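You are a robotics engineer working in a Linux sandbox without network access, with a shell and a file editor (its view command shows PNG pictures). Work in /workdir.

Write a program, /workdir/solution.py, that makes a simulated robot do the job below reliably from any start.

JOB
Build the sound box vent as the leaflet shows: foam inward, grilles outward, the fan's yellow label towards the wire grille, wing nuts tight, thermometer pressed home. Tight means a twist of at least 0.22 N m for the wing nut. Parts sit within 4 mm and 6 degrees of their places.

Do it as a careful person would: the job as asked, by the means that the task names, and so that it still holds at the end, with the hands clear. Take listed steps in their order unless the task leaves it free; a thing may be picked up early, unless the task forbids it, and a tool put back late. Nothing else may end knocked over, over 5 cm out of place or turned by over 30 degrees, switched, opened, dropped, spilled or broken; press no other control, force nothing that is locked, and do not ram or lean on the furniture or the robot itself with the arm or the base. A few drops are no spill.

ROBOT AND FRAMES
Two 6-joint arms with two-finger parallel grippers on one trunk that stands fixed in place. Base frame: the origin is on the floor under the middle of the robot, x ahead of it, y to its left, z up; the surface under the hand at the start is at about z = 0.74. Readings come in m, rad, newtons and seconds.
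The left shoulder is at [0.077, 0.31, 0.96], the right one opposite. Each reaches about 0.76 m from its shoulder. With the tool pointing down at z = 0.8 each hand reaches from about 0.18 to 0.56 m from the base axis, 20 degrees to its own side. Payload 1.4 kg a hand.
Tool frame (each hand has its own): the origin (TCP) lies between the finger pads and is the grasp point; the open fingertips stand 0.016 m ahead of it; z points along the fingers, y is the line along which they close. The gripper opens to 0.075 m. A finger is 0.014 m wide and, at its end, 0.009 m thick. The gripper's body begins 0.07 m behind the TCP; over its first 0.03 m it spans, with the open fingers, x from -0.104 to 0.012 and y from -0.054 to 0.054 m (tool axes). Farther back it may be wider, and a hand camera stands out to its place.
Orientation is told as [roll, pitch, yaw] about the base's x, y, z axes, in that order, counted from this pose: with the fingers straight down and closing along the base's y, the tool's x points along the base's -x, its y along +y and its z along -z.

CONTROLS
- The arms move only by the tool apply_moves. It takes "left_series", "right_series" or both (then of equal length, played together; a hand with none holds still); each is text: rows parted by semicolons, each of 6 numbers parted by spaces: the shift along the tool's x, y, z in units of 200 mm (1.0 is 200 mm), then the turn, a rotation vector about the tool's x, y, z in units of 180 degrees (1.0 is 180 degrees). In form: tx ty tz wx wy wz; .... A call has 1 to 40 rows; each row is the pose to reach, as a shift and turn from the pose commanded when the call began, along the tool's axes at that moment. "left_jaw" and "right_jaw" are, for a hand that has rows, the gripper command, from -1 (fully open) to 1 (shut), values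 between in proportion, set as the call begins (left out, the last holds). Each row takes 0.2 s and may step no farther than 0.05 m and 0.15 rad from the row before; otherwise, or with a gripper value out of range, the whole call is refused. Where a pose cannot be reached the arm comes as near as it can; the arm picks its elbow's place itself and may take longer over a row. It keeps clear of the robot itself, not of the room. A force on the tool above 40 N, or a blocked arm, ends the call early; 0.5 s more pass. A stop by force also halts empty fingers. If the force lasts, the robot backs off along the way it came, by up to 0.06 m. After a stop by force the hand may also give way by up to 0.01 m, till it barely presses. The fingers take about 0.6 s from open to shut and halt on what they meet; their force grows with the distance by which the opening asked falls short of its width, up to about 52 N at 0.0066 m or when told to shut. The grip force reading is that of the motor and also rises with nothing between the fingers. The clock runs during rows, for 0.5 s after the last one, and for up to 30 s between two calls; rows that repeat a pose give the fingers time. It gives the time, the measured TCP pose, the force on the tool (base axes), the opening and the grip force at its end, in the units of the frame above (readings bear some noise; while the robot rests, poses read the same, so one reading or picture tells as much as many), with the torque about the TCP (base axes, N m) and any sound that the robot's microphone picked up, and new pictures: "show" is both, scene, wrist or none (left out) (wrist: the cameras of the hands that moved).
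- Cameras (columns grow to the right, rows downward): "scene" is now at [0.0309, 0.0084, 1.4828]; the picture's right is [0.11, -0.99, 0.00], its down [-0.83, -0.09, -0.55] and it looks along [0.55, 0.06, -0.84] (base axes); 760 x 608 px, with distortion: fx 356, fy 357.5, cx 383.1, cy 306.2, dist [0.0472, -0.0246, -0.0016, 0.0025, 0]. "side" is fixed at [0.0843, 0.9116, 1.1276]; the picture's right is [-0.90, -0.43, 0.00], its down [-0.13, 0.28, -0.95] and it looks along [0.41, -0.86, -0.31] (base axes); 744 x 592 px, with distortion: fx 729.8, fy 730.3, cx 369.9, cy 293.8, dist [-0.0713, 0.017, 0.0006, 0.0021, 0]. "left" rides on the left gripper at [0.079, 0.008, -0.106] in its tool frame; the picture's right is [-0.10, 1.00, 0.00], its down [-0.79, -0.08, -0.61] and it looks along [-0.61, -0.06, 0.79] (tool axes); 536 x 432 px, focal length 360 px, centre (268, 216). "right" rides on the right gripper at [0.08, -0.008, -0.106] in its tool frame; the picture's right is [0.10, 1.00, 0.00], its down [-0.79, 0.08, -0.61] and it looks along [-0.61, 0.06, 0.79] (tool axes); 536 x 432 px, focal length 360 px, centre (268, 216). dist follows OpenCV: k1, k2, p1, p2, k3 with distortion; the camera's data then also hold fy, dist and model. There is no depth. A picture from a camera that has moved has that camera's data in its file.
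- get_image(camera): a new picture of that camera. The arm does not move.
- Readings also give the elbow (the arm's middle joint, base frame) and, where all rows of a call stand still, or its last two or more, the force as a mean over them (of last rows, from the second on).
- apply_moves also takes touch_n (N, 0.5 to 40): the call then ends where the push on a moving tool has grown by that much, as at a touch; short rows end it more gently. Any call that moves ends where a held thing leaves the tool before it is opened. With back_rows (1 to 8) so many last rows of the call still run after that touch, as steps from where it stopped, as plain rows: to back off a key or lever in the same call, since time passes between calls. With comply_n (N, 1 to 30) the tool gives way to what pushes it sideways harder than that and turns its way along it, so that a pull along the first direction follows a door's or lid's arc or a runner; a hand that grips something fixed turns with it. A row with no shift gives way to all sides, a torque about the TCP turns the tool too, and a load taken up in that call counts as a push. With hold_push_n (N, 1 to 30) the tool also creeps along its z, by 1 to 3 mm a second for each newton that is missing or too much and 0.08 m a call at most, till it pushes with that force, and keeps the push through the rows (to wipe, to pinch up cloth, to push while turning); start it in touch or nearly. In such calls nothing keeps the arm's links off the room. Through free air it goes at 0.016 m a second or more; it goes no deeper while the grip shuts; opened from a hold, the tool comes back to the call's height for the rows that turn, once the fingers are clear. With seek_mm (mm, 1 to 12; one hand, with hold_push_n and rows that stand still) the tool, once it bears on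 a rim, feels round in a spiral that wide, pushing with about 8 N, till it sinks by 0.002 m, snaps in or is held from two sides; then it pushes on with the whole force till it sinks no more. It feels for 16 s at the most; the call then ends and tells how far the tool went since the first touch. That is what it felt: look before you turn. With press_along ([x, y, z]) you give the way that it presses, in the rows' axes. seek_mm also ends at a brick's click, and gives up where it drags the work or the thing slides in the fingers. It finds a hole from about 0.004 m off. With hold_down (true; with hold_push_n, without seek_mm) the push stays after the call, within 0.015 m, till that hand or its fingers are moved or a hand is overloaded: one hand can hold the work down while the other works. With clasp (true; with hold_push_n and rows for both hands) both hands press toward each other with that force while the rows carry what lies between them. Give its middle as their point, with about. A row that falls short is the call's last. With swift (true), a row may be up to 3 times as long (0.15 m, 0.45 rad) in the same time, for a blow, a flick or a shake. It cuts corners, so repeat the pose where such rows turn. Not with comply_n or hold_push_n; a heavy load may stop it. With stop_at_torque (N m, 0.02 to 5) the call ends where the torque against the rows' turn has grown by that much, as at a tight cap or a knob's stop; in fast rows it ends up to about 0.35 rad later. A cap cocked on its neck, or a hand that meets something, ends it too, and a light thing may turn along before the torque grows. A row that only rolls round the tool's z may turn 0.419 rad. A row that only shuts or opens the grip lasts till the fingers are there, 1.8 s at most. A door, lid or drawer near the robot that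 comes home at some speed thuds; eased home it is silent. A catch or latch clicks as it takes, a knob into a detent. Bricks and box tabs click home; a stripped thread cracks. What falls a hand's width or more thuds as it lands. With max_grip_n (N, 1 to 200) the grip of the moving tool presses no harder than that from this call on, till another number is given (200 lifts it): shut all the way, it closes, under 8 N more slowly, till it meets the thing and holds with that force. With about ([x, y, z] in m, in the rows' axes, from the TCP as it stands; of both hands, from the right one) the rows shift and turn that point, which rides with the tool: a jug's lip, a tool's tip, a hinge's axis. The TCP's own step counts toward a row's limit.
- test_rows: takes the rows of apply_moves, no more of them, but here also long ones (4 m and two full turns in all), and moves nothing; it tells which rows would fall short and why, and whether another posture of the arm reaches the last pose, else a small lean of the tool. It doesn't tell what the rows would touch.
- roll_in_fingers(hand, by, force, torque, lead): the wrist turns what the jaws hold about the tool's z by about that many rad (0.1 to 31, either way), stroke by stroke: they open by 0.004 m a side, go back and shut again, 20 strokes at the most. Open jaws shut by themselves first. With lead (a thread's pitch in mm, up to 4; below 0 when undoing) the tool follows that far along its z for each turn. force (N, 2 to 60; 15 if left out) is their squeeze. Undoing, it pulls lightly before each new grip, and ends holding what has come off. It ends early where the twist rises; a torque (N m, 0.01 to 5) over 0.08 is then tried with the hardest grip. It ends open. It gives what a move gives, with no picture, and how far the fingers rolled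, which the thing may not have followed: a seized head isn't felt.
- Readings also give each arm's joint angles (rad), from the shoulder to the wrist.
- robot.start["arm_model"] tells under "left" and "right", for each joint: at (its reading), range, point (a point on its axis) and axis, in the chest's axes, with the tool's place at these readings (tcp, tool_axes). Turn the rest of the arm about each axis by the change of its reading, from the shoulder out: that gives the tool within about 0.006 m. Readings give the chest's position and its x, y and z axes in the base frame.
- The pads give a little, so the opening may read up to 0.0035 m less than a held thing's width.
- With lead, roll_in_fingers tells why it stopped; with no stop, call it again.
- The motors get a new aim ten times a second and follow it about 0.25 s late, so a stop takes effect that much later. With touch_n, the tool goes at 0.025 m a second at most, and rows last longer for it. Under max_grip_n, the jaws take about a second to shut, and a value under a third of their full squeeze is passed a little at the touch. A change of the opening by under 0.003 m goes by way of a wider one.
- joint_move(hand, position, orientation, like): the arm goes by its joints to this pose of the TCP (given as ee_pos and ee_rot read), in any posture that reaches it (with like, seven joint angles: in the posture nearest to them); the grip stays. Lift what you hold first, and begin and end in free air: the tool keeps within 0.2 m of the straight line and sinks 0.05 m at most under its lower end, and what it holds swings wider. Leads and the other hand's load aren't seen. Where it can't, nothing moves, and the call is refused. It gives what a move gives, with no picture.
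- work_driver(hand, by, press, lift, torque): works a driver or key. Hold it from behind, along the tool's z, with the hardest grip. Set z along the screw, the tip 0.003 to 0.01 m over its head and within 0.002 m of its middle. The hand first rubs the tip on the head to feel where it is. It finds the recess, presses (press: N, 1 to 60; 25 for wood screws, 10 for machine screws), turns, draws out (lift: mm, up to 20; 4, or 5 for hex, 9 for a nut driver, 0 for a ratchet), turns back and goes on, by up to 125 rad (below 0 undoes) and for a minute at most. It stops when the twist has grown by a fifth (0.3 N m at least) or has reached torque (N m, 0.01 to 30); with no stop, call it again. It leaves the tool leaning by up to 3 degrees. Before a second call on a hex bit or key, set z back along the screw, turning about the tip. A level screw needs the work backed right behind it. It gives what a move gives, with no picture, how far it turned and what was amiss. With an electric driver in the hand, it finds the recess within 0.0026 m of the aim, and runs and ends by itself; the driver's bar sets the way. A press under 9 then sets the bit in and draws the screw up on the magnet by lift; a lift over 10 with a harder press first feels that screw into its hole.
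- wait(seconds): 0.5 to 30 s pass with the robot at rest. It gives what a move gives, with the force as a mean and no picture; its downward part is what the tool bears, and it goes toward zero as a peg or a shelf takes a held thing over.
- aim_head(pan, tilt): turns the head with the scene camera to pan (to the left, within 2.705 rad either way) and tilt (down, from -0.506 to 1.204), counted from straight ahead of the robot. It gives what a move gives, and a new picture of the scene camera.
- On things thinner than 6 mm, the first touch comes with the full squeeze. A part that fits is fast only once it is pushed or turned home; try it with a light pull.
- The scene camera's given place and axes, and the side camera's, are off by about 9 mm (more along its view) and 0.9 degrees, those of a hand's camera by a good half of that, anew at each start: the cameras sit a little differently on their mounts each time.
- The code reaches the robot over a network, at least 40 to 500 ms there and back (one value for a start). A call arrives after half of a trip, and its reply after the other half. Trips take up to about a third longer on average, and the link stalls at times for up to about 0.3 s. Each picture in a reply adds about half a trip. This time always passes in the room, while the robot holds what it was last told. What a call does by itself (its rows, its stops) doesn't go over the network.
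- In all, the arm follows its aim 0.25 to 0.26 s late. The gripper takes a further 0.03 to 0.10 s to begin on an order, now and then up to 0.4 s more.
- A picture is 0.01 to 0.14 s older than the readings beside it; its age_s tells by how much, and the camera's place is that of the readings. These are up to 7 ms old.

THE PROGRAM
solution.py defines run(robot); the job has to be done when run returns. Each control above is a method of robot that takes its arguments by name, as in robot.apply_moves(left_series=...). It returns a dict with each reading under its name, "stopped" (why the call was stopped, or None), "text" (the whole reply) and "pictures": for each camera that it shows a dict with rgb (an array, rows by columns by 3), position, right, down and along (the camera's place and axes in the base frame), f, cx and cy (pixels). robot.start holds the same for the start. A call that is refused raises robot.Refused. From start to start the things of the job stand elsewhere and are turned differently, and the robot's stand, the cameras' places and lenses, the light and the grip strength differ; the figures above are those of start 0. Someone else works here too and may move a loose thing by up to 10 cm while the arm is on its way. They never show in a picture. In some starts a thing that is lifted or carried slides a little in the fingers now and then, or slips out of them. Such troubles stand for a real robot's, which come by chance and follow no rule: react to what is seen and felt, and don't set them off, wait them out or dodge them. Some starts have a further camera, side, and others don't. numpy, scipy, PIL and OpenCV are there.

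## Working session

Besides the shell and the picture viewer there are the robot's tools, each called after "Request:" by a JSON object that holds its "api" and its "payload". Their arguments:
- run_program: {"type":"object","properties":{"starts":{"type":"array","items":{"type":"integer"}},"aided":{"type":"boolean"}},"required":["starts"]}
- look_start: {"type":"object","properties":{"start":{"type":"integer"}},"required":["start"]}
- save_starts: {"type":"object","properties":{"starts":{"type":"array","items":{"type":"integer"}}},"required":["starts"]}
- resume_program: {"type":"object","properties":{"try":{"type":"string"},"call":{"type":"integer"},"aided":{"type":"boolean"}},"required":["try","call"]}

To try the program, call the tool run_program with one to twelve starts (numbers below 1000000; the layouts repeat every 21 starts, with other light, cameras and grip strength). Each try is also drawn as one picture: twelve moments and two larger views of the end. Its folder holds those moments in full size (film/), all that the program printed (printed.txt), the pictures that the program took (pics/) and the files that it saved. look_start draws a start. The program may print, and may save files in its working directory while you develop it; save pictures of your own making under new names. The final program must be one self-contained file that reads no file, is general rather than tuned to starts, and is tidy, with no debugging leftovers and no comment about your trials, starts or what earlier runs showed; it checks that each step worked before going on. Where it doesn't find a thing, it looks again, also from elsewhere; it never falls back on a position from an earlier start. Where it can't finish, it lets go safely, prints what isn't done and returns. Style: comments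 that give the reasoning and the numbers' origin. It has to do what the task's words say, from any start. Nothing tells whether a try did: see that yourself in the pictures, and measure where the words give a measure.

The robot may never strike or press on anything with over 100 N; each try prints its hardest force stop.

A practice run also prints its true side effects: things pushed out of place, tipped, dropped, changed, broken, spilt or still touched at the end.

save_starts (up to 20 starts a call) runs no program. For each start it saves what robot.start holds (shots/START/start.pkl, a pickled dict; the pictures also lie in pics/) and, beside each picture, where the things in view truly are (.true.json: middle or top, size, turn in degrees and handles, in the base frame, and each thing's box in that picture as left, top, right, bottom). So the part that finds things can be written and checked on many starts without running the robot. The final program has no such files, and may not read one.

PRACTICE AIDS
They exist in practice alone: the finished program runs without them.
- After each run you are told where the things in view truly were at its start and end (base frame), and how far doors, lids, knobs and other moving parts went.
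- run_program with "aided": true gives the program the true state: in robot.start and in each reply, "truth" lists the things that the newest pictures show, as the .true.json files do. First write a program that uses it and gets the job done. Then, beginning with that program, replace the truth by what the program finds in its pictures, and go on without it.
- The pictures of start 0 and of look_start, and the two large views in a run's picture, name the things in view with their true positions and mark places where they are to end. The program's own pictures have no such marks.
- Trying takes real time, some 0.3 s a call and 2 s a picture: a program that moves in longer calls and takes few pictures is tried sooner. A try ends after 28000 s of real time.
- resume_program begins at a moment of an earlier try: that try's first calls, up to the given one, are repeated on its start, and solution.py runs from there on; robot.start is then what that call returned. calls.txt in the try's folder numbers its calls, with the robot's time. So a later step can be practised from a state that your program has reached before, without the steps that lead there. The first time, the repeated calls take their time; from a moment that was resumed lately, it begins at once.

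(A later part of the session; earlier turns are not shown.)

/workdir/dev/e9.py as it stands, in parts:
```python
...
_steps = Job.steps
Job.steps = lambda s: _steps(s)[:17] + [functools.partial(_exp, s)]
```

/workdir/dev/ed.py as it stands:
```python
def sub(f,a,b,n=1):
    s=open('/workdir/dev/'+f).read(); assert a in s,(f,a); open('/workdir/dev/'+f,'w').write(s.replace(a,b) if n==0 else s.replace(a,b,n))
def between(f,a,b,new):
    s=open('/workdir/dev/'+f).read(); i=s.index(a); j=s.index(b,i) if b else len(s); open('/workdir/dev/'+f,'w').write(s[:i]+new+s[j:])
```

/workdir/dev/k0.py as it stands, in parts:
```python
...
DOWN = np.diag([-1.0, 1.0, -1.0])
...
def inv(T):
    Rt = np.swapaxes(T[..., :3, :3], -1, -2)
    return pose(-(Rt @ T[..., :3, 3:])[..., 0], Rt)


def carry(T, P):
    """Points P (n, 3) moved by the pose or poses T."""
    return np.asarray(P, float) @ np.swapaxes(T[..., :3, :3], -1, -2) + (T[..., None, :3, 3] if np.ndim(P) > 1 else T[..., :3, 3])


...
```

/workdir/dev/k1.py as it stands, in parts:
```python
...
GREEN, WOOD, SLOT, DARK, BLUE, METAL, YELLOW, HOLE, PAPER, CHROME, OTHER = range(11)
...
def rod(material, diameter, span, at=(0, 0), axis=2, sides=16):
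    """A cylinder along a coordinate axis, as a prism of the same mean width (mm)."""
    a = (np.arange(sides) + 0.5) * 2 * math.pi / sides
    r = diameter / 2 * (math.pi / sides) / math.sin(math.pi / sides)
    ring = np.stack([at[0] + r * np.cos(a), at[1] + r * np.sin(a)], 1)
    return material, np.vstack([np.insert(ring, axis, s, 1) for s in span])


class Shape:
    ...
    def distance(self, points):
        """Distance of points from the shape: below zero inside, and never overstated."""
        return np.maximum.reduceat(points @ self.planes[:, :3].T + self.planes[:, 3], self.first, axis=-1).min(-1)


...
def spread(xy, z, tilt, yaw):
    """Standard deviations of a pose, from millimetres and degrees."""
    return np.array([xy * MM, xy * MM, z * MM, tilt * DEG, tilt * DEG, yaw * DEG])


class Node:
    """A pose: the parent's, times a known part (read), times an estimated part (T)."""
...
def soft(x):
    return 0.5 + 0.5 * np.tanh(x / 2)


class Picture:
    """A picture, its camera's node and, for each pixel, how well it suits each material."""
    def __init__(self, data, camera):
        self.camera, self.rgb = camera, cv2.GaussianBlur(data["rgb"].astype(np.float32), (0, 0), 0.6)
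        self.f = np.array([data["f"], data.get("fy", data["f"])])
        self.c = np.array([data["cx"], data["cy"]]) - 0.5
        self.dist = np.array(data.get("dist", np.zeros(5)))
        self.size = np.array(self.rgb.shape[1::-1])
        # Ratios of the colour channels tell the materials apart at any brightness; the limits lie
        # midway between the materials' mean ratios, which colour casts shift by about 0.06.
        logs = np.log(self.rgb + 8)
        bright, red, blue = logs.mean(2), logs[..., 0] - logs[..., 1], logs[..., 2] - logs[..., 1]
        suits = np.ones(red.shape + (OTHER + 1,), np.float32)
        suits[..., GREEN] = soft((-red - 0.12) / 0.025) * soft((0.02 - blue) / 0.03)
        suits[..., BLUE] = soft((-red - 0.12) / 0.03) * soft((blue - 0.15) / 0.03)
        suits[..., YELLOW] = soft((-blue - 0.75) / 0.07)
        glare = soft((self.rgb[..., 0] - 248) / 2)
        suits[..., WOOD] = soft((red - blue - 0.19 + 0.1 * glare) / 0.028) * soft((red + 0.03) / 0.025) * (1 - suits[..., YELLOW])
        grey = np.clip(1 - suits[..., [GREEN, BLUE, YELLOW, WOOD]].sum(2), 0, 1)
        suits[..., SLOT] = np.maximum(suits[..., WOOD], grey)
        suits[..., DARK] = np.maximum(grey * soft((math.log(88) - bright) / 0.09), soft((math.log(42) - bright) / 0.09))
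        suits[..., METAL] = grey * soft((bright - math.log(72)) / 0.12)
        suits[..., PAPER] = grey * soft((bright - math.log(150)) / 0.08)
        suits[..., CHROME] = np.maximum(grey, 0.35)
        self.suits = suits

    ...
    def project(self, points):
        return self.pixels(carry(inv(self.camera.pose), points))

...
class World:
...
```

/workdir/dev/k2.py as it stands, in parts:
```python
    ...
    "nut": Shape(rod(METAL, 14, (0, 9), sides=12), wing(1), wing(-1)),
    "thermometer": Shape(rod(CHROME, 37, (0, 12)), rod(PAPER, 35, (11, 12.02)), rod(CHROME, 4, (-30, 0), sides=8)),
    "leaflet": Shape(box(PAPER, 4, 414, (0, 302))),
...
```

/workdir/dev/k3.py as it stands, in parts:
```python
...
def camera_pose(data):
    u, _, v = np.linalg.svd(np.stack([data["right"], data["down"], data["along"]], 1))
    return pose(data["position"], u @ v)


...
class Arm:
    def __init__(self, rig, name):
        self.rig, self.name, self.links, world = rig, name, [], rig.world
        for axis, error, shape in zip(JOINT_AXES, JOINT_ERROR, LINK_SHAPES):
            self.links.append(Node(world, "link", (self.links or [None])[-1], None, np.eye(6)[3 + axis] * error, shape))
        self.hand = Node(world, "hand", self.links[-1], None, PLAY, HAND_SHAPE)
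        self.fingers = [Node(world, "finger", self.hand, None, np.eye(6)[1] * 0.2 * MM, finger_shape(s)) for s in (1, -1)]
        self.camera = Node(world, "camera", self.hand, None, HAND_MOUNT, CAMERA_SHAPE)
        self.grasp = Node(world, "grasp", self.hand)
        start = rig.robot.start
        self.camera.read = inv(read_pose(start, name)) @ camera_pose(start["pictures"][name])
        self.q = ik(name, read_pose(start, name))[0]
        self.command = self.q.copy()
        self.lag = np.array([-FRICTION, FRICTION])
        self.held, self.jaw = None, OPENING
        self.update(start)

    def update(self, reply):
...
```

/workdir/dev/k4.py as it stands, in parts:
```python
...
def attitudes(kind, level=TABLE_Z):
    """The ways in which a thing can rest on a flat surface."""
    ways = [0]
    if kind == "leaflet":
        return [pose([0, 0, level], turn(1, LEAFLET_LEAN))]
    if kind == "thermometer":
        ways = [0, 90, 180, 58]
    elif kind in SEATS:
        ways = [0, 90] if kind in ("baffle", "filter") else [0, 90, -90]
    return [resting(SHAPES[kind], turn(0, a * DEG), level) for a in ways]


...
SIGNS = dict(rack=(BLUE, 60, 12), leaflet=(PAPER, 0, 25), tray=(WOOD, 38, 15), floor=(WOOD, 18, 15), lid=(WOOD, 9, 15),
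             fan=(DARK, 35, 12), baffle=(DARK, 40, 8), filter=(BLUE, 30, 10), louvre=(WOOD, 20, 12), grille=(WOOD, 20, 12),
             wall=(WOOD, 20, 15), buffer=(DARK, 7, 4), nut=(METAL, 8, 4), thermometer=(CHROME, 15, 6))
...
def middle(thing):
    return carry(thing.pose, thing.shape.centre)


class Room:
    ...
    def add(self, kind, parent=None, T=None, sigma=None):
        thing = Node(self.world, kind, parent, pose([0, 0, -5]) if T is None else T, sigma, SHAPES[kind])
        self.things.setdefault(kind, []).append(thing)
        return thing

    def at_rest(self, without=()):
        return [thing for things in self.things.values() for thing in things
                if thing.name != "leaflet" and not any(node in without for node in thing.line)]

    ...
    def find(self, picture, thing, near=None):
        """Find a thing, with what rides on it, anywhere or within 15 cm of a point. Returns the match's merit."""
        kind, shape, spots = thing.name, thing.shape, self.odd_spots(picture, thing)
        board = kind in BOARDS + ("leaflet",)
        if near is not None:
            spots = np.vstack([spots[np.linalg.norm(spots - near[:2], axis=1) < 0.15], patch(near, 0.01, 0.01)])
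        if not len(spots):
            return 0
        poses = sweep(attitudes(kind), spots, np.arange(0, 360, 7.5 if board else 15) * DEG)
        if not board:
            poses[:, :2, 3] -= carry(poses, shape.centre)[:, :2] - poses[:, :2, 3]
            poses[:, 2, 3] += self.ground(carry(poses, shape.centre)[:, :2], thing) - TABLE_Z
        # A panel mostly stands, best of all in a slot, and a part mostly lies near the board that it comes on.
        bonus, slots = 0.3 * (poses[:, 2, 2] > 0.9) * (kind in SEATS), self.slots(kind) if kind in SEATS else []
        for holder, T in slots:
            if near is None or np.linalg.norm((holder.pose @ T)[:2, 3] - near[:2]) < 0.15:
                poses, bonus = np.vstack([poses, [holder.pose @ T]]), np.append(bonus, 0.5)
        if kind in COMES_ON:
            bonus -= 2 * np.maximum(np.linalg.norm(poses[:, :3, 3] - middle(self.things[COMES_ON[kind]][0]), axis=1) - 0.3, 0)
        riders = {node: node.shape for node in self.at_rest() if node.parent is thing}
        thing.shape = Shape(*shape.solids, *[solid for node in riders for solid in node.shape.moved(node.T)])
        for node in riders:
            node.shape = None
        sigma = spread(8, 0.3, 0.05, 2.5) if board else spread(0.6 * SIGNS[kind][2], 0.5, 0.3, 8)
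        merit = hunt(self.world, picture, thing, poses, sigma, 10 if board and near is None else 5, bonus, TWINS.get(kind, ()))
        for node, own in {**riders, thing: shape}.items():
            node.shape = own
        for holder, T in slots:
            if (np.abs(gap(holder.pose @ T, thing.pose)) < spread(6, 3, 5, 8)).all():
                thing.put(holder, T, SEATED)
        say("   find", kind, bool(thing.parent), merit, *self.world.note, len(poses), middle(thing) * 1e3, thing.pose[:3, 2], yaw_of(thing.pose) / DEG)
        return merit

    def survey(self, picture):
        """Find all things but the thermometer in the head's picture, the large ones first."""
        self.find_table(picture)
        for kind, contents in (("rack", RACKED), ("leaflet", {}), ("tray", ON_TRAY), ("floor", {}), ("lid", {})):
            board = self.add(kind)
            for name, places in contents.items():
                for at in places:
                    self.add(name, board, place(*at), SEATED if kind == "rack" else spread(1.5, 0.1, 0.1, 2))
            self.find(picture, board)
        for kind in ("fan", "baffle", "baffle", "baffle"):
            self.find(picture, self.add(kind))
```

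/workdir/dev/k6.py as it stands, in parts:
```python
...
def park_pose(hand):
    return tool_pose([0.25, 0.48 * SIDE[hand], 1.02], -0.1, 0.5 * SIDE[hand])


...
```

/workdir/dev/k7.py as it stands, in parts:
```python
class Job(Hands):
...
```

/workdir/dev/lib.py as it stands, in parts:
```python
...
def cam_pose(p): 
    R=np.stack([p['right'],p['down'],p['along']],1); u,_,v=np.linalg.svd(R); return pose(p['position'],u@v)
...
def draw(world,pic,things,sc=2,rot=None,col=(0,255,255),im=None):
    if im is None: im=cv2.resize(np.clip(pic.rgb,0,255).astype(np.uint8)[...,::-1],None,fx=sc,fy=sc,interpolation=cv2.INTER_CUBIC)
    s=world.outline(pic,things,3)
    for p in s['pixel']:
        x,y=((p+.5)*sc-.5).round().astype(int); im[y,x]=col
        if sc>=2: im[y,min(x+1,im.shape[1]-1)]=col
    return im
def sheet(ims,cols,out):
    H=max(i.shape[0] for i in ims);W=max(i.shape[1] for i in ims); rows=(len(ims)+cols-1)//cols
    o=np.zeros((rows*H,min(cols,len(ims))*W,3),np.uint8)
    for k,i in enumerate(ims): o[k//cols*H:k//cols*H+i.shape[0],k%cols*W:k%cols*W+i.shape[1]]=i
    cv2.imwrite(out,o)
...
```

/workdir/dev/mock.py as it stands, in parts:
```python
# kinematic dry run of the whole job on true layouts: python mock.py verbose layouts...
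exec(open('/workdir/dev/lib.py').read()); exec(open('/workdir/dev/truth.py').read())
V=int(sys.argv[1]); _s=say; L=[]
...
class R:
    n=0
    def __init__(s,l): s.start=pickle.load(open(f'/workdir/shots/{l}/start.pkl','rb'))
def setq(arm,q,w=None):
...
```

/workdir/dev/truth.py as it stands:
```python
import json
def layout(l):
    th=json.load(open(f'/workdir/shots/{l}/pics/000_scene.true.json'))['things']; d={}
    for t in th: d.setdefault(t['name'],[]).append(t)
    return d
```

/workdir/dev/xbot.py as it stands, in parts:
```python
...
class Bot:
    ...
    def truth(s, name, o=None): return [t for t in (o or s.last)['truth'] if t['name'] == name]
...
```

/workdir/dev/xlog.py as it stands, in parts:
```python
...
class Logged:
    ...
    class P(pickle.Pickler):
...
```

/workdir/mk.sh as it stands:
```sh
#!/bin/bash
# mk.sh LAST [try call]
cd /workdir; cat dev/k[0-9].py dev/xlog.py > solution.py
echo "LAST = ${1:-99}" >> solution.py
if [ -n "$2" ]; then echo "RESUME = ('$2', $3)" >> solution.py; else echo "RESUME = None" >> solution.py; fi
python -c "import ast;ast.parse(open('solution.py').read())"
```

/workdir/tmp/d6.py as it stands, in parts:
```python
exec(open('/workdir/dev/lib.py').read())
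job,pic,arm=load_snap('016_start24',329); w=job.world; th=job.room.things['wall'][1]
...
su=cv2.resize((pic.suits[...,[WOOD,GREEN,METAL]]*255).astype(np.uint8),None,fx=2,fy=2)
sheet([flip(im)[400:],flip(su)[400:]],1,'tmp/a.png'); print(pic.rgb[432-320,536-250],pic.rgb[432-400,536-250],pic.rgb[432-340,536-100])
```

```bash
cd /workdir; ls runs/017_start24 runs/017_start24/film | tr '\n' ' '; head -5 runs/017_start24/calls.txt; grep -n "stop" runs/017_start24/calls.txt | head; for n in 10 50 100 200 300 400 500 598; do sed -n ${n}p runs/016_start24/calls.txt; sed -n ${n}p runs/017_start24/calls.txt; done
```

```text
runs/017_start24: calls.txt film film.png log.pkl out.txt pics printed.txt snap_603.pkl snap_606.pkl snap_609.pkl snap_611.pkl snap_616.pkl snap_618.pkl snap_622.pkl snap_624.pkl snap_628.pkl solution.py state_600.pkl  runs/017_start24/film: 00_0s.png 01_59s.png 02_98s.png 03_177s.png 04_253s.png 05_359s.png 06_468s.png 07_666s.png 08_918s.png 09_1139s.png 10_1337s.png 11_1382s.png 1 2.3 s apply_moves
2 5.8 s apply_moves
3 7.0 s aim_head
4 7.3 s get_image
5 30.3 s apply_moves
10 47.7 s apply_moves
10 47.6 s apply_moves
50 124.9 s get_image
50 123.8 s get_image
100 214.8 s apply_moves
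100 220.1 s apply_moves
200 393.6 s apply_moves
200 398.3 s apply_moves
300 607.7 s apply_moves
300 637.2 s apply_moves
400 820.3 s get_image
400 852.6 s get_image
500 1018.7 s apply_moves
500 1059.5 s apply_moves
598 1260.3 s get_image
598 1289.9 s get_image
```

View /workdir/runs/017_start24/film.png

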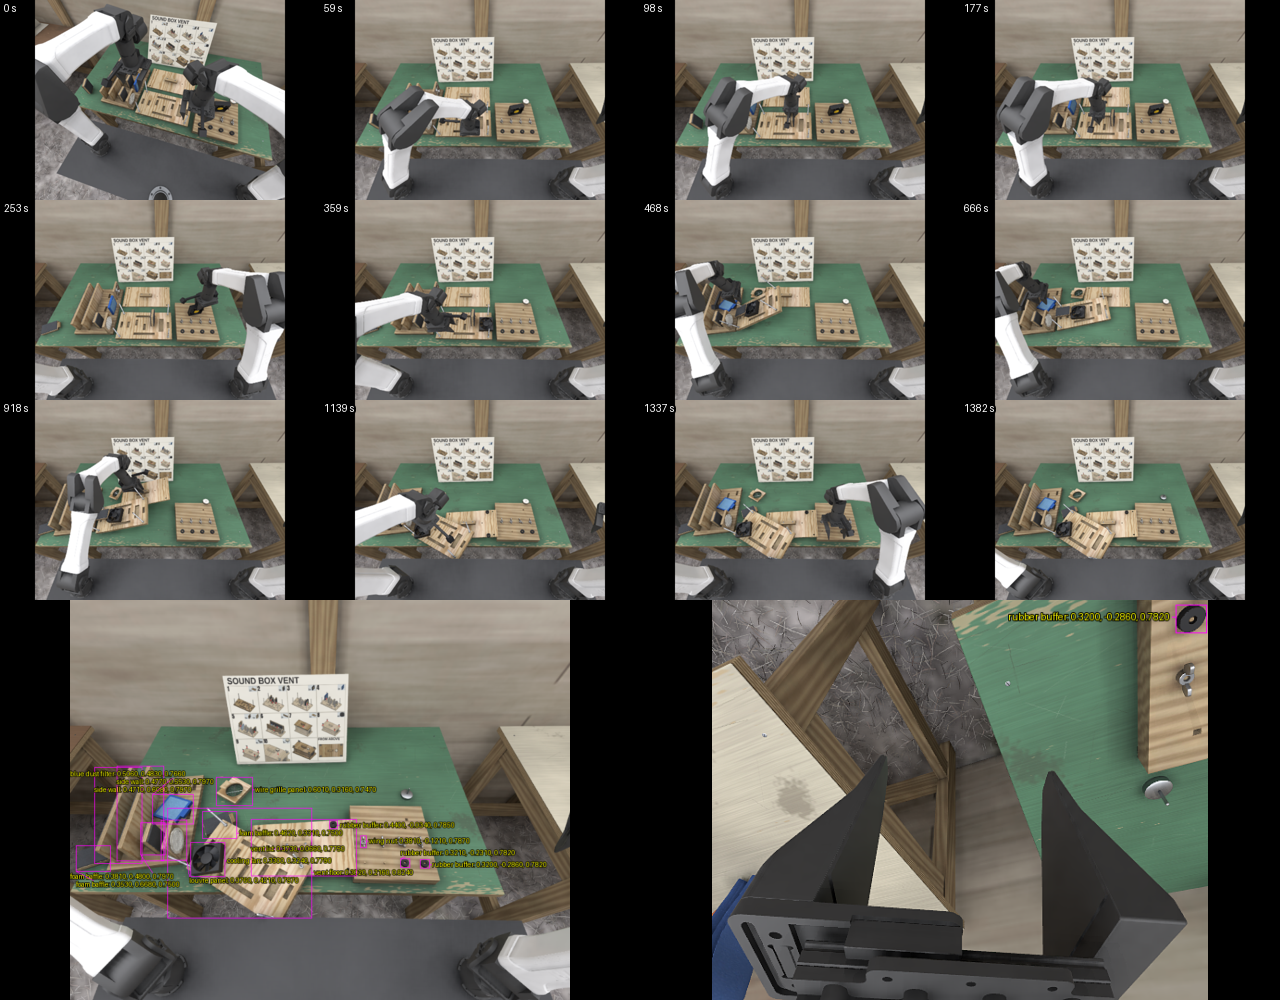

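```bash
cd /workdir; sed -i 's/_steps(s)\[:17\]/_steps(s)[:2]/' dev/e9.py; ./mk.sh 18; cat dev/e9.py >> solution.py
```

```text
(no output)
```

Request:
{"api": "run_program", "payload": {"starts": [24,34], "aided": true}}

```text
start 24: the program ran to its end; ended at 188 s after 63 calls; force stops 0; side effects: none; picture: runs/018_start24/film.png
truly, at the start (base frame, m): vent floor middle [0.385, 0.1, 0.807], turned -90.0 degrees; side wall middle [0.479, 0.474, 0.797], turned 0.0 degrees; side wall middle [0.479, 0.419, 0.797], turned 0.0 degrees; foam baffle middle [0.374, 0.359, 0.797], turned 0.0 degrees; foam baffle middle [0.479, 0.359, 0.797], turned 0.0 degrees; foam baffle middle [0.371, 0.603, 0.788], turned 18.0 degrees; louvre panel middle [0.361, 0.301, 0.797], turned 0.0 degrees; wire grille panel middle [0.597, 0.3, 0.797], turned 0.0 degrees; blue dust filter middle [0.479, 0.302, 0.797], turned 0.0 degrees; cooling fan middle [0.439, -0.204, 0.818], turned -77.0 degrees; vent lid middle [0.59, 0.1, 0.755], turned -90.0 degrees; rubber buffer middle [0.321, -0.121, 0.782], turned -90.0 degrees; rubber buffer middle [0.321, -0.176, 0.782], turned -90.0 degrees; rubber buffer middle [0.32, -0.231, 0.782], turned -90.0 degrees; rubber buffer middle [0.32, -0.286, 0.782], turned -90.0 degrees; wing nut middle [0.381, -0.121, 0.787], turned 0.0 degrees
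truly, at the end (base frame, m): vent floor middle [0.385, 0.1, 0.807], turned -90.0 degrees; side wall middle [0.479, 0.474, 0.797], turned 0.0 degrees; side wall middle [0.479, 0.419, 0.797], turned 0.0 degrees; foam baffle middle [0.374, 0.359, 0.797], turned 0.0 degrees; foam baffle middle [0.479, 0.359, 0.797], turned 0.0 degrees; foam baffle middle [0.371, 0.603, 0.788], turned 18.0 degrees; louvre panel middle [0.361, 0.301, 0.797], turned 0.0 degrees; wire grille panel middle [0.597, 0.3, 0.797], turned 0.0 degrees; blue dust filter middle [0.479, 0.302, 0.797], turned 0.0 degrees; cooling fan middle [0.44, -0.208, 0.818], turned -77.0 degrees; vent lid middle [0.59, 0.1, 0.755], turned -90.0 degrees; rubber buffer middle [0.321, -0.121, 0.782], turned -90.0 degrees; rubber buffer middle [0.32, -0.176, 0.782], turned -90.0 degrees; rubber buffer middle [0.32, -0.231, 0.782], turned -90.0 degrees; rubber buffer middle [0.32, -0.286, 0.782], turned -90.0 degrees; wing nut middle [0.312, -0.038, 0.874], turned -41.0 degrees

start 34: the program ran to its end; ended at 233 s after 75 calls; force stops 0; side effects: none; picture: runs/018_start34/film.png
truly, at the start (base frame, m): vent floor middle [0.374, -0.063, 0.807], turned -83.0 degrees; side wall middle [0.448, 0.345, 0.797], turned 0.0 degrees; side wall middle [0.448, 0.29, 0.797], turned 0.0 degrees; foam baffle middle [0.343, 0.229, 0.797], turned 0.0 degrees; foam baffle middle [0.448, 0.23, 0.797], turned 0.0 degrees; foam baffle middle [0.373, 0.434, 0.788], turned -8.0 degrees; louvre panel middle [0.331, 0.171, 0.797], turned 0.0 degrees; wire grille panel middle [0.567, 0.173, 0.797], turned 0.0 degrees; blue dust filter middle [0.449, 0.173, 0.797], turned 0.0 degrees; cooling fan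 middle [0.548, -0.375, 0.818], turned -6.0 degrees; vent lid middle [0.587, -0.055, 0.755], turned -92.0 degrees; rubber buffer middle [0.408, -0.318, 0.782], turned -96.0 degrees; rubber buffer middle [0.403, -0.373, 0.782], turned -96.0 degrees; rubber buffer middle [0.397, -0.428, 0.782], turned -96.0 degrees; rubber buffer middle [0.392, -0.482, 0.782], turned -96.0 degrees; wing nut middle [0.468, -0.324, 0.787], turned -6.0 degrees
truly, at the end (base frame, m): vent floor middle [0.374, -0.065, 0.807], turned -83.0 degrees; side wall middle [0.448, 0.345, 0.797], turned 0.0 degrees; side wall middle [0.448, 0.29, 0.797], turned 0.0 degrees; foam baffle middle [0.343, 0.229, 0.797], turned 0.0 degrees; foam baffle middle [0.448, 0.23, 0.797], turned 0.0 degrees; foam baffle middle [0.373, 0.434, 0.788], turned -8.0 degrees; louvre panel middle [0.331, 0.171, 0.797], turned 0.0 degrees; wire grille panel middle [0.567, 0.173, 0.797], turned 0.0 degrees; blue dust filter middle [0.449, 0.173, 0.797], turned 0.0 degrees; cooling fan middle [0.55, -0.371, 0.818], turned -7.0 degrees; vent lid middle [0.587, -0.055, 0.755], turned -92.0 degrees; rubber buffer middle [0.408, -0.318, 0.782], turned -96.0 degrees; rubber buffer middle [0.403, -0.373, 0.782], turned -96.0 degrees; rubber buffer middle [0.397, -0.428, 0.782], turned -96.0 degrees; rubber buffer middle [0.392, -0.482, 0.782], turned -96.0 degrees; wing nut middle [0.463, -0.193, 0.874], turned -79.0 degrees
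```

```bash
cd /workdir; awk '/== step 2/,0' runs/018_start24/out.txt | grep -v "glance" | tr -d '\n' | sed 's/   \([a-zA-Z!]\)/\n\1/g' | cut -c1-160 | head -60
```

```text
== step 2 (<<run_path>.Job object at 0x7fe25f14b0e0>) call 13 cpu 29.12  plan nut ((right [-2.3 0.0 18.8] [0.3 0.0 -1.0] 48)) 4.09 11      @16
confirm nut 1 0.55 1209.48 0.76 [0.2 0.1 0.1] [0.0 0.0 -0.3]
width 0.0136 0.014 grip off [0.1 0.7 -0.1] [-0.4 -0.1 -0.2]      @23
confirm nut 1 0.53 1503.95 0.72 [1.5 -0.0 0.8] [-0.0 -0.9 0.1]
confirm nut 4 0.52 1473.54 0.72 [2.4 0.0 0.2] [0.1 -1.8 0.3]      @26
confirm nut 1 0.47 1491.35 0.69 [0.3 -0.0 -0.2] [-0.0 -0.5 0.1]
confirm nut 4 0.48 1474.24 0.70 [0.9 0.0 -0.7] [0.0 -0.9 0.3]
TRUE ([312.0 -37.0 890.0] 131.00 1) ([590.0 100.0 755.0] -90.00)
over [-0.2 1.1 7.0] [0.3 -0.0 -0.4] [-0.8 0.2 -1.0]
down [0.5 0.0 -3.6] [-0.0 0.1 0.3] [0.8 0.8 5.1]      @31
TRUE ([312.0 -38.0 876.0] 131.00 0) ([590.0 100.0 755.0] -90.00)
sought [-0.7 0.0 -3.3] [-0.7 -0.9 0.5] [-0.5 0.9 1.9]      @34
TRUE ([312.0 -38.0 876.0] 131.00 0) ([590.0 100.0 755.0] -90.00)
turned -180.00 0.34 [-1.1 0.9 -1.2] [-0.4 -0.2 -1.4] [-1.0 -2.5 -0.4] [0.0 0.0 9.0] 0.0136
after [-0.4 -0.9 -4.2] [-1.5 1.0 -177.9] [-1.0 -2.5 -0.4]      @36
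TRUE ([312.0 -38.0 875.0] -47.00 0) ([590.0 100.0 755.0] -90.00)
turned 180.00 0.46 [-0.0 -0.3 -0.4] [0.1 0.0 0.5] [-2.7 -1.6 -0.2] [0.0 -4.0 -1.0] 0.0136
back [0.1 -0.5 -4.1] [-1.2 -0.7 0.5] [-2.7 -1.6 -0.2]      @38
TRUE ([312.0 -38.0 876.0] 134.00 0) ([590.0 100.0 755.0] -90.00)
turned -180.00 0.34 [-1.1 0.0 -0.9] [-0.1 -0.5 -0.4] [-2.2 -2.9 -1.3] [20.0 -15.0 7.0] 0.0136
after [-0.8 -0.1 -4.5] [-0.9 1.9 -177.9] [-2.2 -2.9 -1.3]      @40
TRUE ([312.0 -38.0 875.0] -46.00 0) ([590.0 100.0 755.0] -90.00)      @43
TRUE ([312.0 -38.0 875.0] -46.00 0) ([590.0 100.0 755.0] -90.00)
turned 180.00 0.45 [-1.0 0.0 0.5] [-0.1 -0.1 1.1] [-2.9 -2.5 -0.6] [1.0 -6.0 -4.0] 0.0504      @45
TRUE ([312.0 -38.0 875.0] -46.00 0) ([590.0 100.0 755.0] -90.00)
width 0.0136
turned -180.00 0.37 [-1.0 -0.3 -1.0] [-0.1 -0.0 -0.7] [-2.0 -3.1 0.9] [16.0 -4.0 6.0] 0.0136
after [0.3 0.1 -4.0] [-0.4 1.9 -178.5] [-2.0 -3.1 0.9]      @48
TRUE ([312.0 -38.0 875.0] 136.00 0) ([590.0 100.0 755.0] -90.00)      @51
TRUE ([312.0 -38.0 875.0] 136.00 0) ([590.0 100.0 755.0] -90.00)
turned 180.00 0.47 [-1.6 1.0 -0.3] [-0.1 -0.5 1.0] [-2.3 -2.1 -0.2] [-2.0 -3.0 0.0] 0.0504      @53
TRUE ([312.0 -38.0 875.0] 136.00 0) ([590.0 100.0 755.0] -90.00)
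width 0.0136
turned -180.00 0.40 [-0.4 -0.8 -0.6] [-0.1 -0.1 -0.8] [-1.8 -1.9 0.7] [8.0 -4.0 3.0] 0.0136
after [0.3 0.0 -4.1] [-0.4 2.3 -177.5] [-1.8 -1.9 0.7]      @56
TRUE ([311.0 -38.0 874.0] -41.00 0) ([590.0 100.0 755.0] -90.00)      @59
TRUE ([311.0 -38.0 874.0] -41.00 0) ([590.0 100.0 755.0] -90.00)
turned 180.00 0.47 [-1.9 -0.2 0.7] [-0.3 -0.5 0.4] [-3.0 -1.7 -0.7] [2.0 -5.0 -6.0] 0.0502      @61
TRUE ([311.0 -38.0 874.0] -41.00 0) ([590.0 100.0 755.0] -90.00)
width 0.013== end call 63
```

```bash
cd /workdir; python - <<'E'
import pickle,glob,numpy as np
seen=set()
for r in sorted(glob.glob('runs/*/log.pkl')):
    try: L=pickle.load(open(r,'rb'))
    except Exception: continue
    for e in L:
        o=e[-1]
        if not isinstance(o,dict): continue
        for t in o.get('truth') or []:
            if ('therm' in t['name'] or 'nut' in t['name'] or 'buffer' in t['name']):
                key=(t['name'],r if 'therm' in t['name'] else 0)
                if key not in seen: seen.add(key); print(r[5:16],e[0],{k:v for k,v in t.items() if k!='box'})
print({t['name'] for r in glob.glob('runs/016*/log.pkl') for e in pickle.load(open(r,'rb')) for t in e[-1].get('truth') or []})
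import json
for f in sorted(glob.glob('shots/*/pics/*.true.json')):
    for t in json.load(open(f))['things']:
        if 'therm' in t['name']: print(f[6:-10],t['centre'],t.get('size'),t['yaw'],t['tilt'])
E
```

```text
004_start0/ apply_moves {'name': 'rubber buffer', 'centre': [0.444, -0.245, 0.782], 'size': [0.022, 0.021, 0.009], 'yaw': -86.0, 'tilt': 0, 'foot_top_z': [0.778, 0.787]}
004_start0/ apply_moves {'name': 'wing nut', 'centre': [0.504, -0.241, 0.787], 'size': [0.037, 0.015, 0.018], 'yaw': 4.0, 'tilt': 0, 'foot_top_z': [0.778, 0.796]}
{'wire grille panel', 'side wall', 'rubber buffer', 'blue dust filter', 'vent lid', 'cooling fan', 'vent floor', 'louvre panel', 'foam baffle', 'wing nut'}
```

```bash
cd /workdir; export OMP_NUM_THREADS=1; cat > tmp/d7.py <<'E'
exec(open('/workdir/dev/lib.py').read()); exec(open('/workdir/dev/truth.py').read())
ims=[]
for l in range(21):
    st=pickle.load(open(f'shots/{l}/start.pkl','rb')); d=st['pictures']['scene']; w=World(); cam=Node(w,'c',None,cam_pose(d)); pic=Picture(d,cam)
    D=layout(l); c=np.mean([t['centre'] for t in D['rubber buffer']],0)+[.075,0,0]
    # top-down warp at z=0.76
    g=np.stack(np.meshgrid(np.linspace(.24,-.24,228),np.linspace(.24,-.2,210)),-1)[...,::-1]+c[:2]
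    px=pic.project(np.insert(g.reshape(-1,2),2,.76,axis=1)).reshape(210,228,2).astype(np.float32)
    im=cv2.remap(d['rgb'][...,::-1].copy(),px,None,cv2.INTER_CUBIC); cv2.putText(im,str(l),(3,16),0,.6,(0,0,255),2); ims.append(im)
sheet(ims,7,'tmp/a.png')
E
python tmp/d7.py
```

```text
(no output)
```

View /workdir/tmp/a.png

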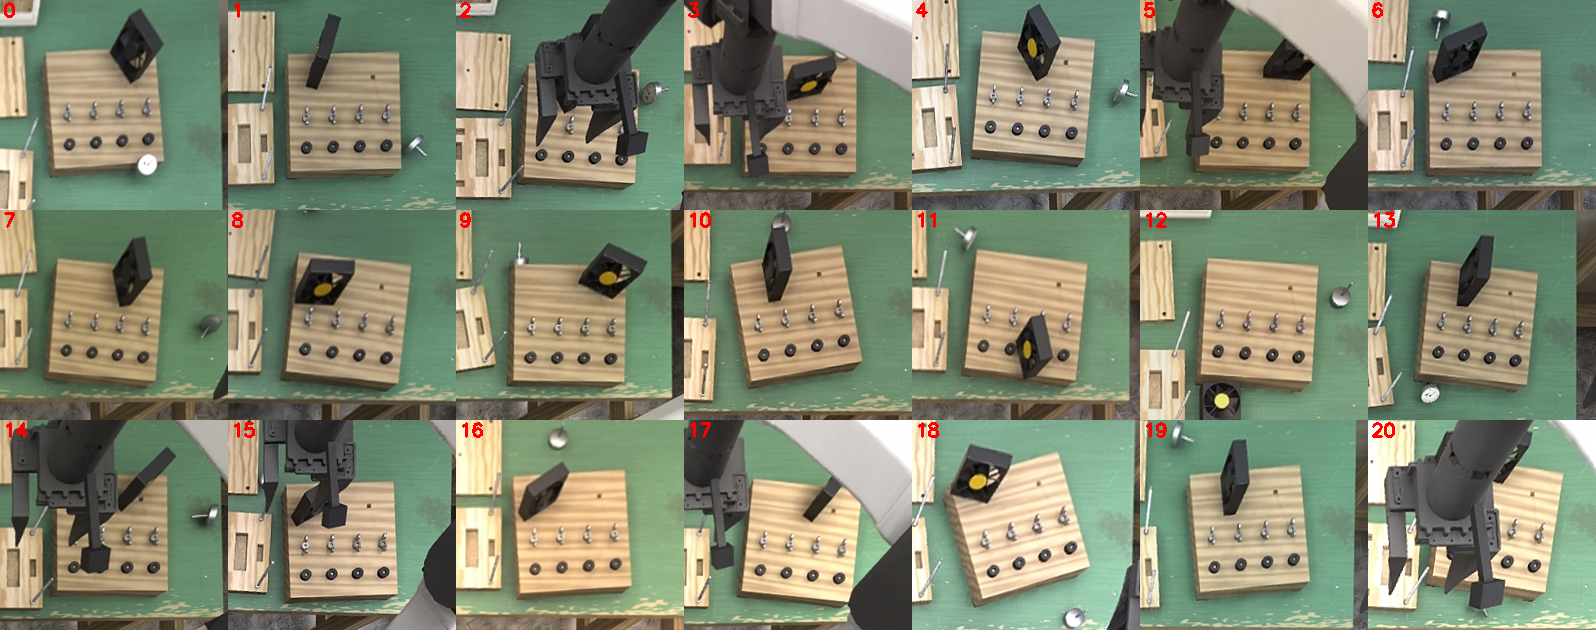

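```bash
cd /workdir; export OMP_NUM_THREADS=1; ls runs/008_start42 runs/008_start42/pics | tr '\n' ' '; cat > tmp/d8.py <<'E'
exec(open('/workdir/dev/lib.py').read())
ims=[]
for r in sorted(glob.glob('runs/008_*')):
    f=sorted(glob.glob(r+'/pics/*scene.png'))[-1]; im=cv2.imread(f); d=json.load(open(f[:-3]+'json'))
    ims.append(im[170:400,420:720])
print(d.keys())
sheet(ims,4,'tmp/a.png')
E
python tmp/d8.py
```

```text
runs/008_start42: calls.txt film film.png log.pkl out.txt pics printed.txt solution.py  runs/008_start42/pics: 000_left.json 000_left.png 000_right.json 000_right.png 000_scene.json 000_scene.png 000_side.json 000_side.png 003_scene.json 003_scene.png 005_left.json 005_left.png 008_left.json 008_left.png 012_right.json 012_right.png 014_right.json 014_right.png 016_right.json 016_right.png dict_keys(['position', 'right', 'down', 'along', 'f', 'cx', 'cy', 'fy', 'dist', 'model', 'age_s'])
```

View /workdir/tmp/a.png

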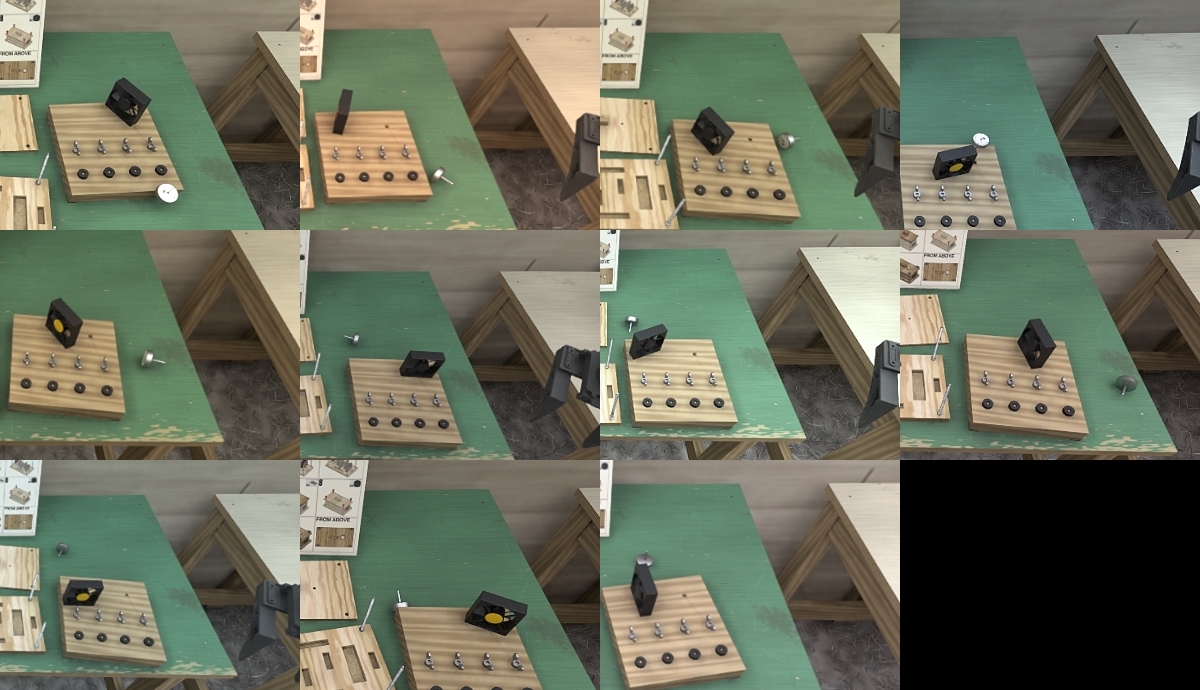

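```bash
cd /workdir; export OMP_NUM_THREADS=1; cat > tmp/d8.py <<'E'
exec(open('/workdir/dev/lib.py').read())
ims=[];P={42:(167,193),43:(441-300,175),44:(786-600,141),46:(150,358-230),47:(352-300,338-230),49:(1126-900,383-230),50:(62,550-460),52:(645-600,560-460)}
for s,(x,y) in P.items():
    f=sorted(glob.glob(f'runs/008_start{s}/pics/*scene.png'))[-1]; im=cv2.imread(f); rgb=cv2.GaussianBlur(im[...,::-1].astype(np.float32),(0,0),.6); L=np.log(rgb+8); red=L[...,0]-L[...,1]; blue=L[...,2]-L[...,1]
    g=(red<-.12)&(blue<.02); t=np.median(red[g]); print(s,t,np.percentile(red[g],[5,25,75,95])/t)
    w=np.s_[y+170-40:y+170+40,x+420-40:x+420+40]
    a=cv2.resize(im[w],None,fx=2.5,fy=2.5); b=cv2.resize(cv2.applyColorMap(np.clip((1.3-red[w]/t)/1.3*255,0,255).astype(np.uint8),cv2.COLORMAP_JET),None,fx=2.5,fy=2.5); ims.append(np.vstack([a,b]))
sheet(ims,8,'tmp/a.png')
E
python tmp/d8.py
```

```text
42 -0.30785084 [1.08 1.04 0.91 0.61]
43 -0.19370818 [1.13 1.06 0.9  0.73]
44 -0.29355 [1.09 1.04 0.9  0.58]
46 -0.2785673 [1.09 1.05 0.9  0.61]
47 -0.3114102 [1.09 1.05 0.91 0.57]
49 -0.29059553 [1.09 1.05 0.9  0.59]
50 -0.3690102 [1.07 1.04 0.9  0.49]
52 -0.30042982 [1.09 1.04 0.91 0.59]
```

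View /workdir/tmp/a.png

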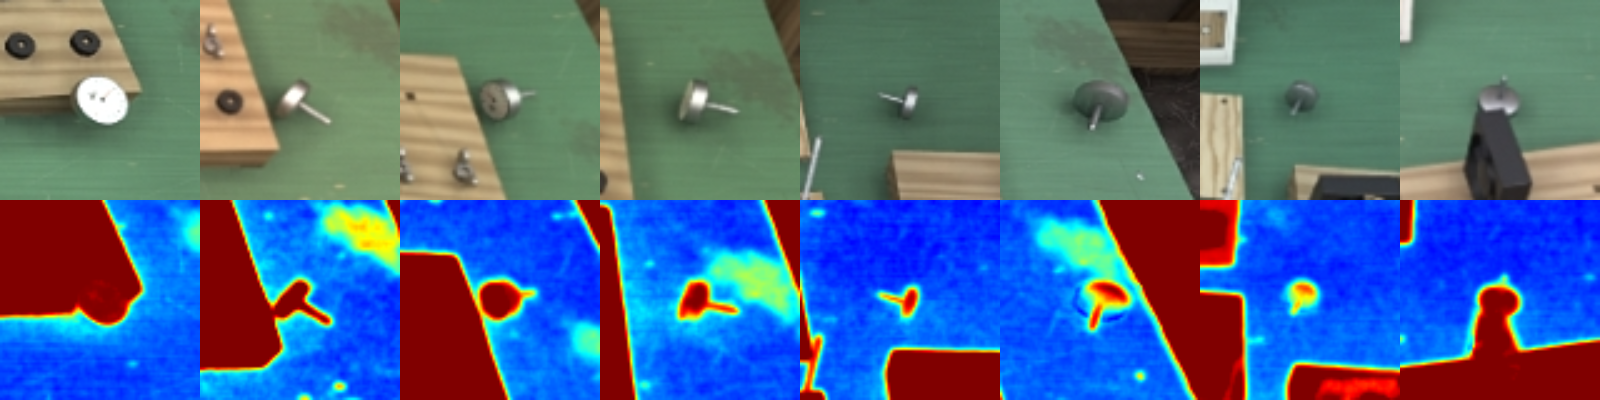

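```bash
cd /workdir; export OMP_NUM_THREADS=1 OPENBLAS_NUM_THREADS=1; python - <<'E'
exec(open('/workdir/dev/ed.py').read())
sub('k1.py','''        suits[..., GREEN] = soft((-red - 0.12) / 0.025) * soft((0.02 - blue) / 0.03)
''','''        # The table's own ratio (about -0.3) sets its limit, since chrome mirrors up to half of that green.
        green = red[(red < -0.12) & (blue < 0.02) & (bright > 4)]
        table = np.median(np.append(green, np.full(2000, -0.27)))
        suits[..., GREEN] = soft((table + 0.14 - red) / 0.025) * soft((0.02 - blue) / 0.03)
''')
sub('k2.py','rod(CHROME, 37, (0, 12)), rod(PAPER, 35, (11, 12.02)), ','rod(CHROME, 37, (0, 12)), ')
sub('k4.py','ways = [0, 90, 180, 58]','ways = [20, 40, 58, 90, 180]')
sub('k4.py','''spread(0.6 * SIGNS[kind][2], 0.5, 0.3, 8)''','''spread(0.6 * SIGNS[kind][2], 0.5, 0.3, 8)
        if kind == "thermometer":
            sigma = spread(4, 1.5, 7, 8)''')
sub('k4.py','("fan", "baffle", "baffle", "baffle")','("fan", "baffle", "baffle", "baffle", "thermometer")')
sub('k4.py','Find all things but the thermometer in','Find all things in')
# no guess may lie inside another thing
sub('k4.py','''        riders = {node''','''        if not board:
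            # No guess may lie within another thing, or a seated panel would be taken for its lost twin.
            centres = carry(poses, shape.centre)
            free = np.all([node.shape.distance(carry(inv(node.pose), centres)) > 0.002 for node in self.at_rest([thing])], 0)
            poses, bonus = poses[free], bonus[free]
        riders = {node''')
E
cat > tmp/d9.py <<'E'
exec(open('/workdir/dev/lib.py').read())
class R:
    def __init__(s,l): s.start=pickle.load(open(f'/workdir/shots/{l}/start.pkl','rb'))
_s=say
def say(*a):
    if a[1] in('thermometer',): _s(*a)
ims=[]
for r in sys.argv[2:]:
    f=sorted(glob.glob(f'runs/{r}/pics/*scene.png'))[1]; d=json.load(open(f[:-3]+'json')); d['rgb']=cv2.imread(f)[...,::-1].copy()
    job=Job(R(0)); job.rig.head.read=camera_pose(d); pic=Picture(d,job.rig.head)
    for a in job.arms.values(): a.update({a.name+'_ee_pos':park_pose(a.name)[:3,3],a.name+'_ee_rot':Rotation.from_matrix(park_pose(a.name)[:3,:3]@DOWN).as_euler('xyz'),a.name+'_grip_width':.075,a.name+'_wrist_force':0})
    job.room.survey(pic); th=job.room.things['thermometer'][0]; x,y=(pic.project(middle(th))*3).astype(int)
    ims.append(np.pad(draw(job.world,pic,[th],3),((90,90),(90,90),(0,0)))[y:y+180,x:x+180])
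sheet(ims,6,f'tmp/a{sys.argv[1]}.png')
E
python tmp/d9.py 1 008_start4{2,3,4,5,6,7} > tmp/o1.txt & python tmp/d9.py 2 008_start{48,49,50,51,52} 016_start34 > tmp/o2.txt; wait; cat tmp/o1.txt tmp/o2.txt | cut -c20-; python -c "
import cv2,numpy as np; cv2.imwrite('tmp/a.png',np.vstack([cv2.imread('tmp/a1.png'),cv2.imread('tmp/a2.png')]))"
```

```text
 False 3.02 (0.71 661.07 319.49) (2.66 2.83 0.95 0.85 0.92) 128400 [402.5 -418.5 760.4] [-0.1 0.4 0.9] -168.20
 False 0.30 (0.20 128.96 229.64) (0.26 0.30 0.28 0.26 0.16) 21480 [453.8 -411.3 760.9] [0.0 0.0 -1.0] -35.41
 False 0.91 (0.16 462.71 289.98) (0.91 0.50 0.59 0.58 0.67) 110976 [359.6 -246.9 760.4] [-0.3 -0.2 0.9] -60.72
 False 1.53 (0.24 692.13 339.94) (1.34 1.41 1.35 1.48 1.53) 595848 [267.5 -382.3 761.1] [-0.0 -0.0 -1.0] 48.55
 False 0.96 (0.19 484.22 321.10) (0.96 0.64 0.73 0.78 0.74) 86040 [401.8 219.7 760.6] [-0.3 0.2 0.9] -119.07
 False 1.40 (0.34 343.19 237.98) (1.40 1.14 1.29 1.32 1.17) 137904 [318.6 -464.2 753.0] [-0.9 0.2 0.5] -100.33
 False 1.78 (0.38 477.86 260.10) (1.45 1.27 1.59 1.39 1.78) 364296 [413.0 -555.6 757.7] [0.1 0.6 0.8] 174.21
 False 1.22 (0.27 478.79 311.99) (1.01 1.22 0.99 1.05 1.16) 142176 [366.5 -525.4 758.5] [-0.6 0.8 -0.0] -145.80
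 False 1.51 (0.29 428.76 234.72) (1.34 1.38 1.34 1.31 1.51) 280176 [351.3 -537.0 760.8] [-0.1 0.0 -1.0] -93.25
 False 0.89 (0.18 634.45 444.15) (0.83 0.51 0.89 0.69 0.83) 122232 [262.1 -527.2 760.7] [0.1 -0.0 -1.0] 97.56
 False 1.19 (0.16 799.01 416.68) (1.13 1.19 1.00 1.07 1.12) 144480 [297.0 -392.3 752.8] [-0.6 0.7 0.5] -139.23
 False 3.08 (0.70 764.05 342.33) (2.60 2.86 2.92 3.08 3.04) 121776 [334.7 -324.0 752.4] [-0.5 0.7 0.6] -142.51
```

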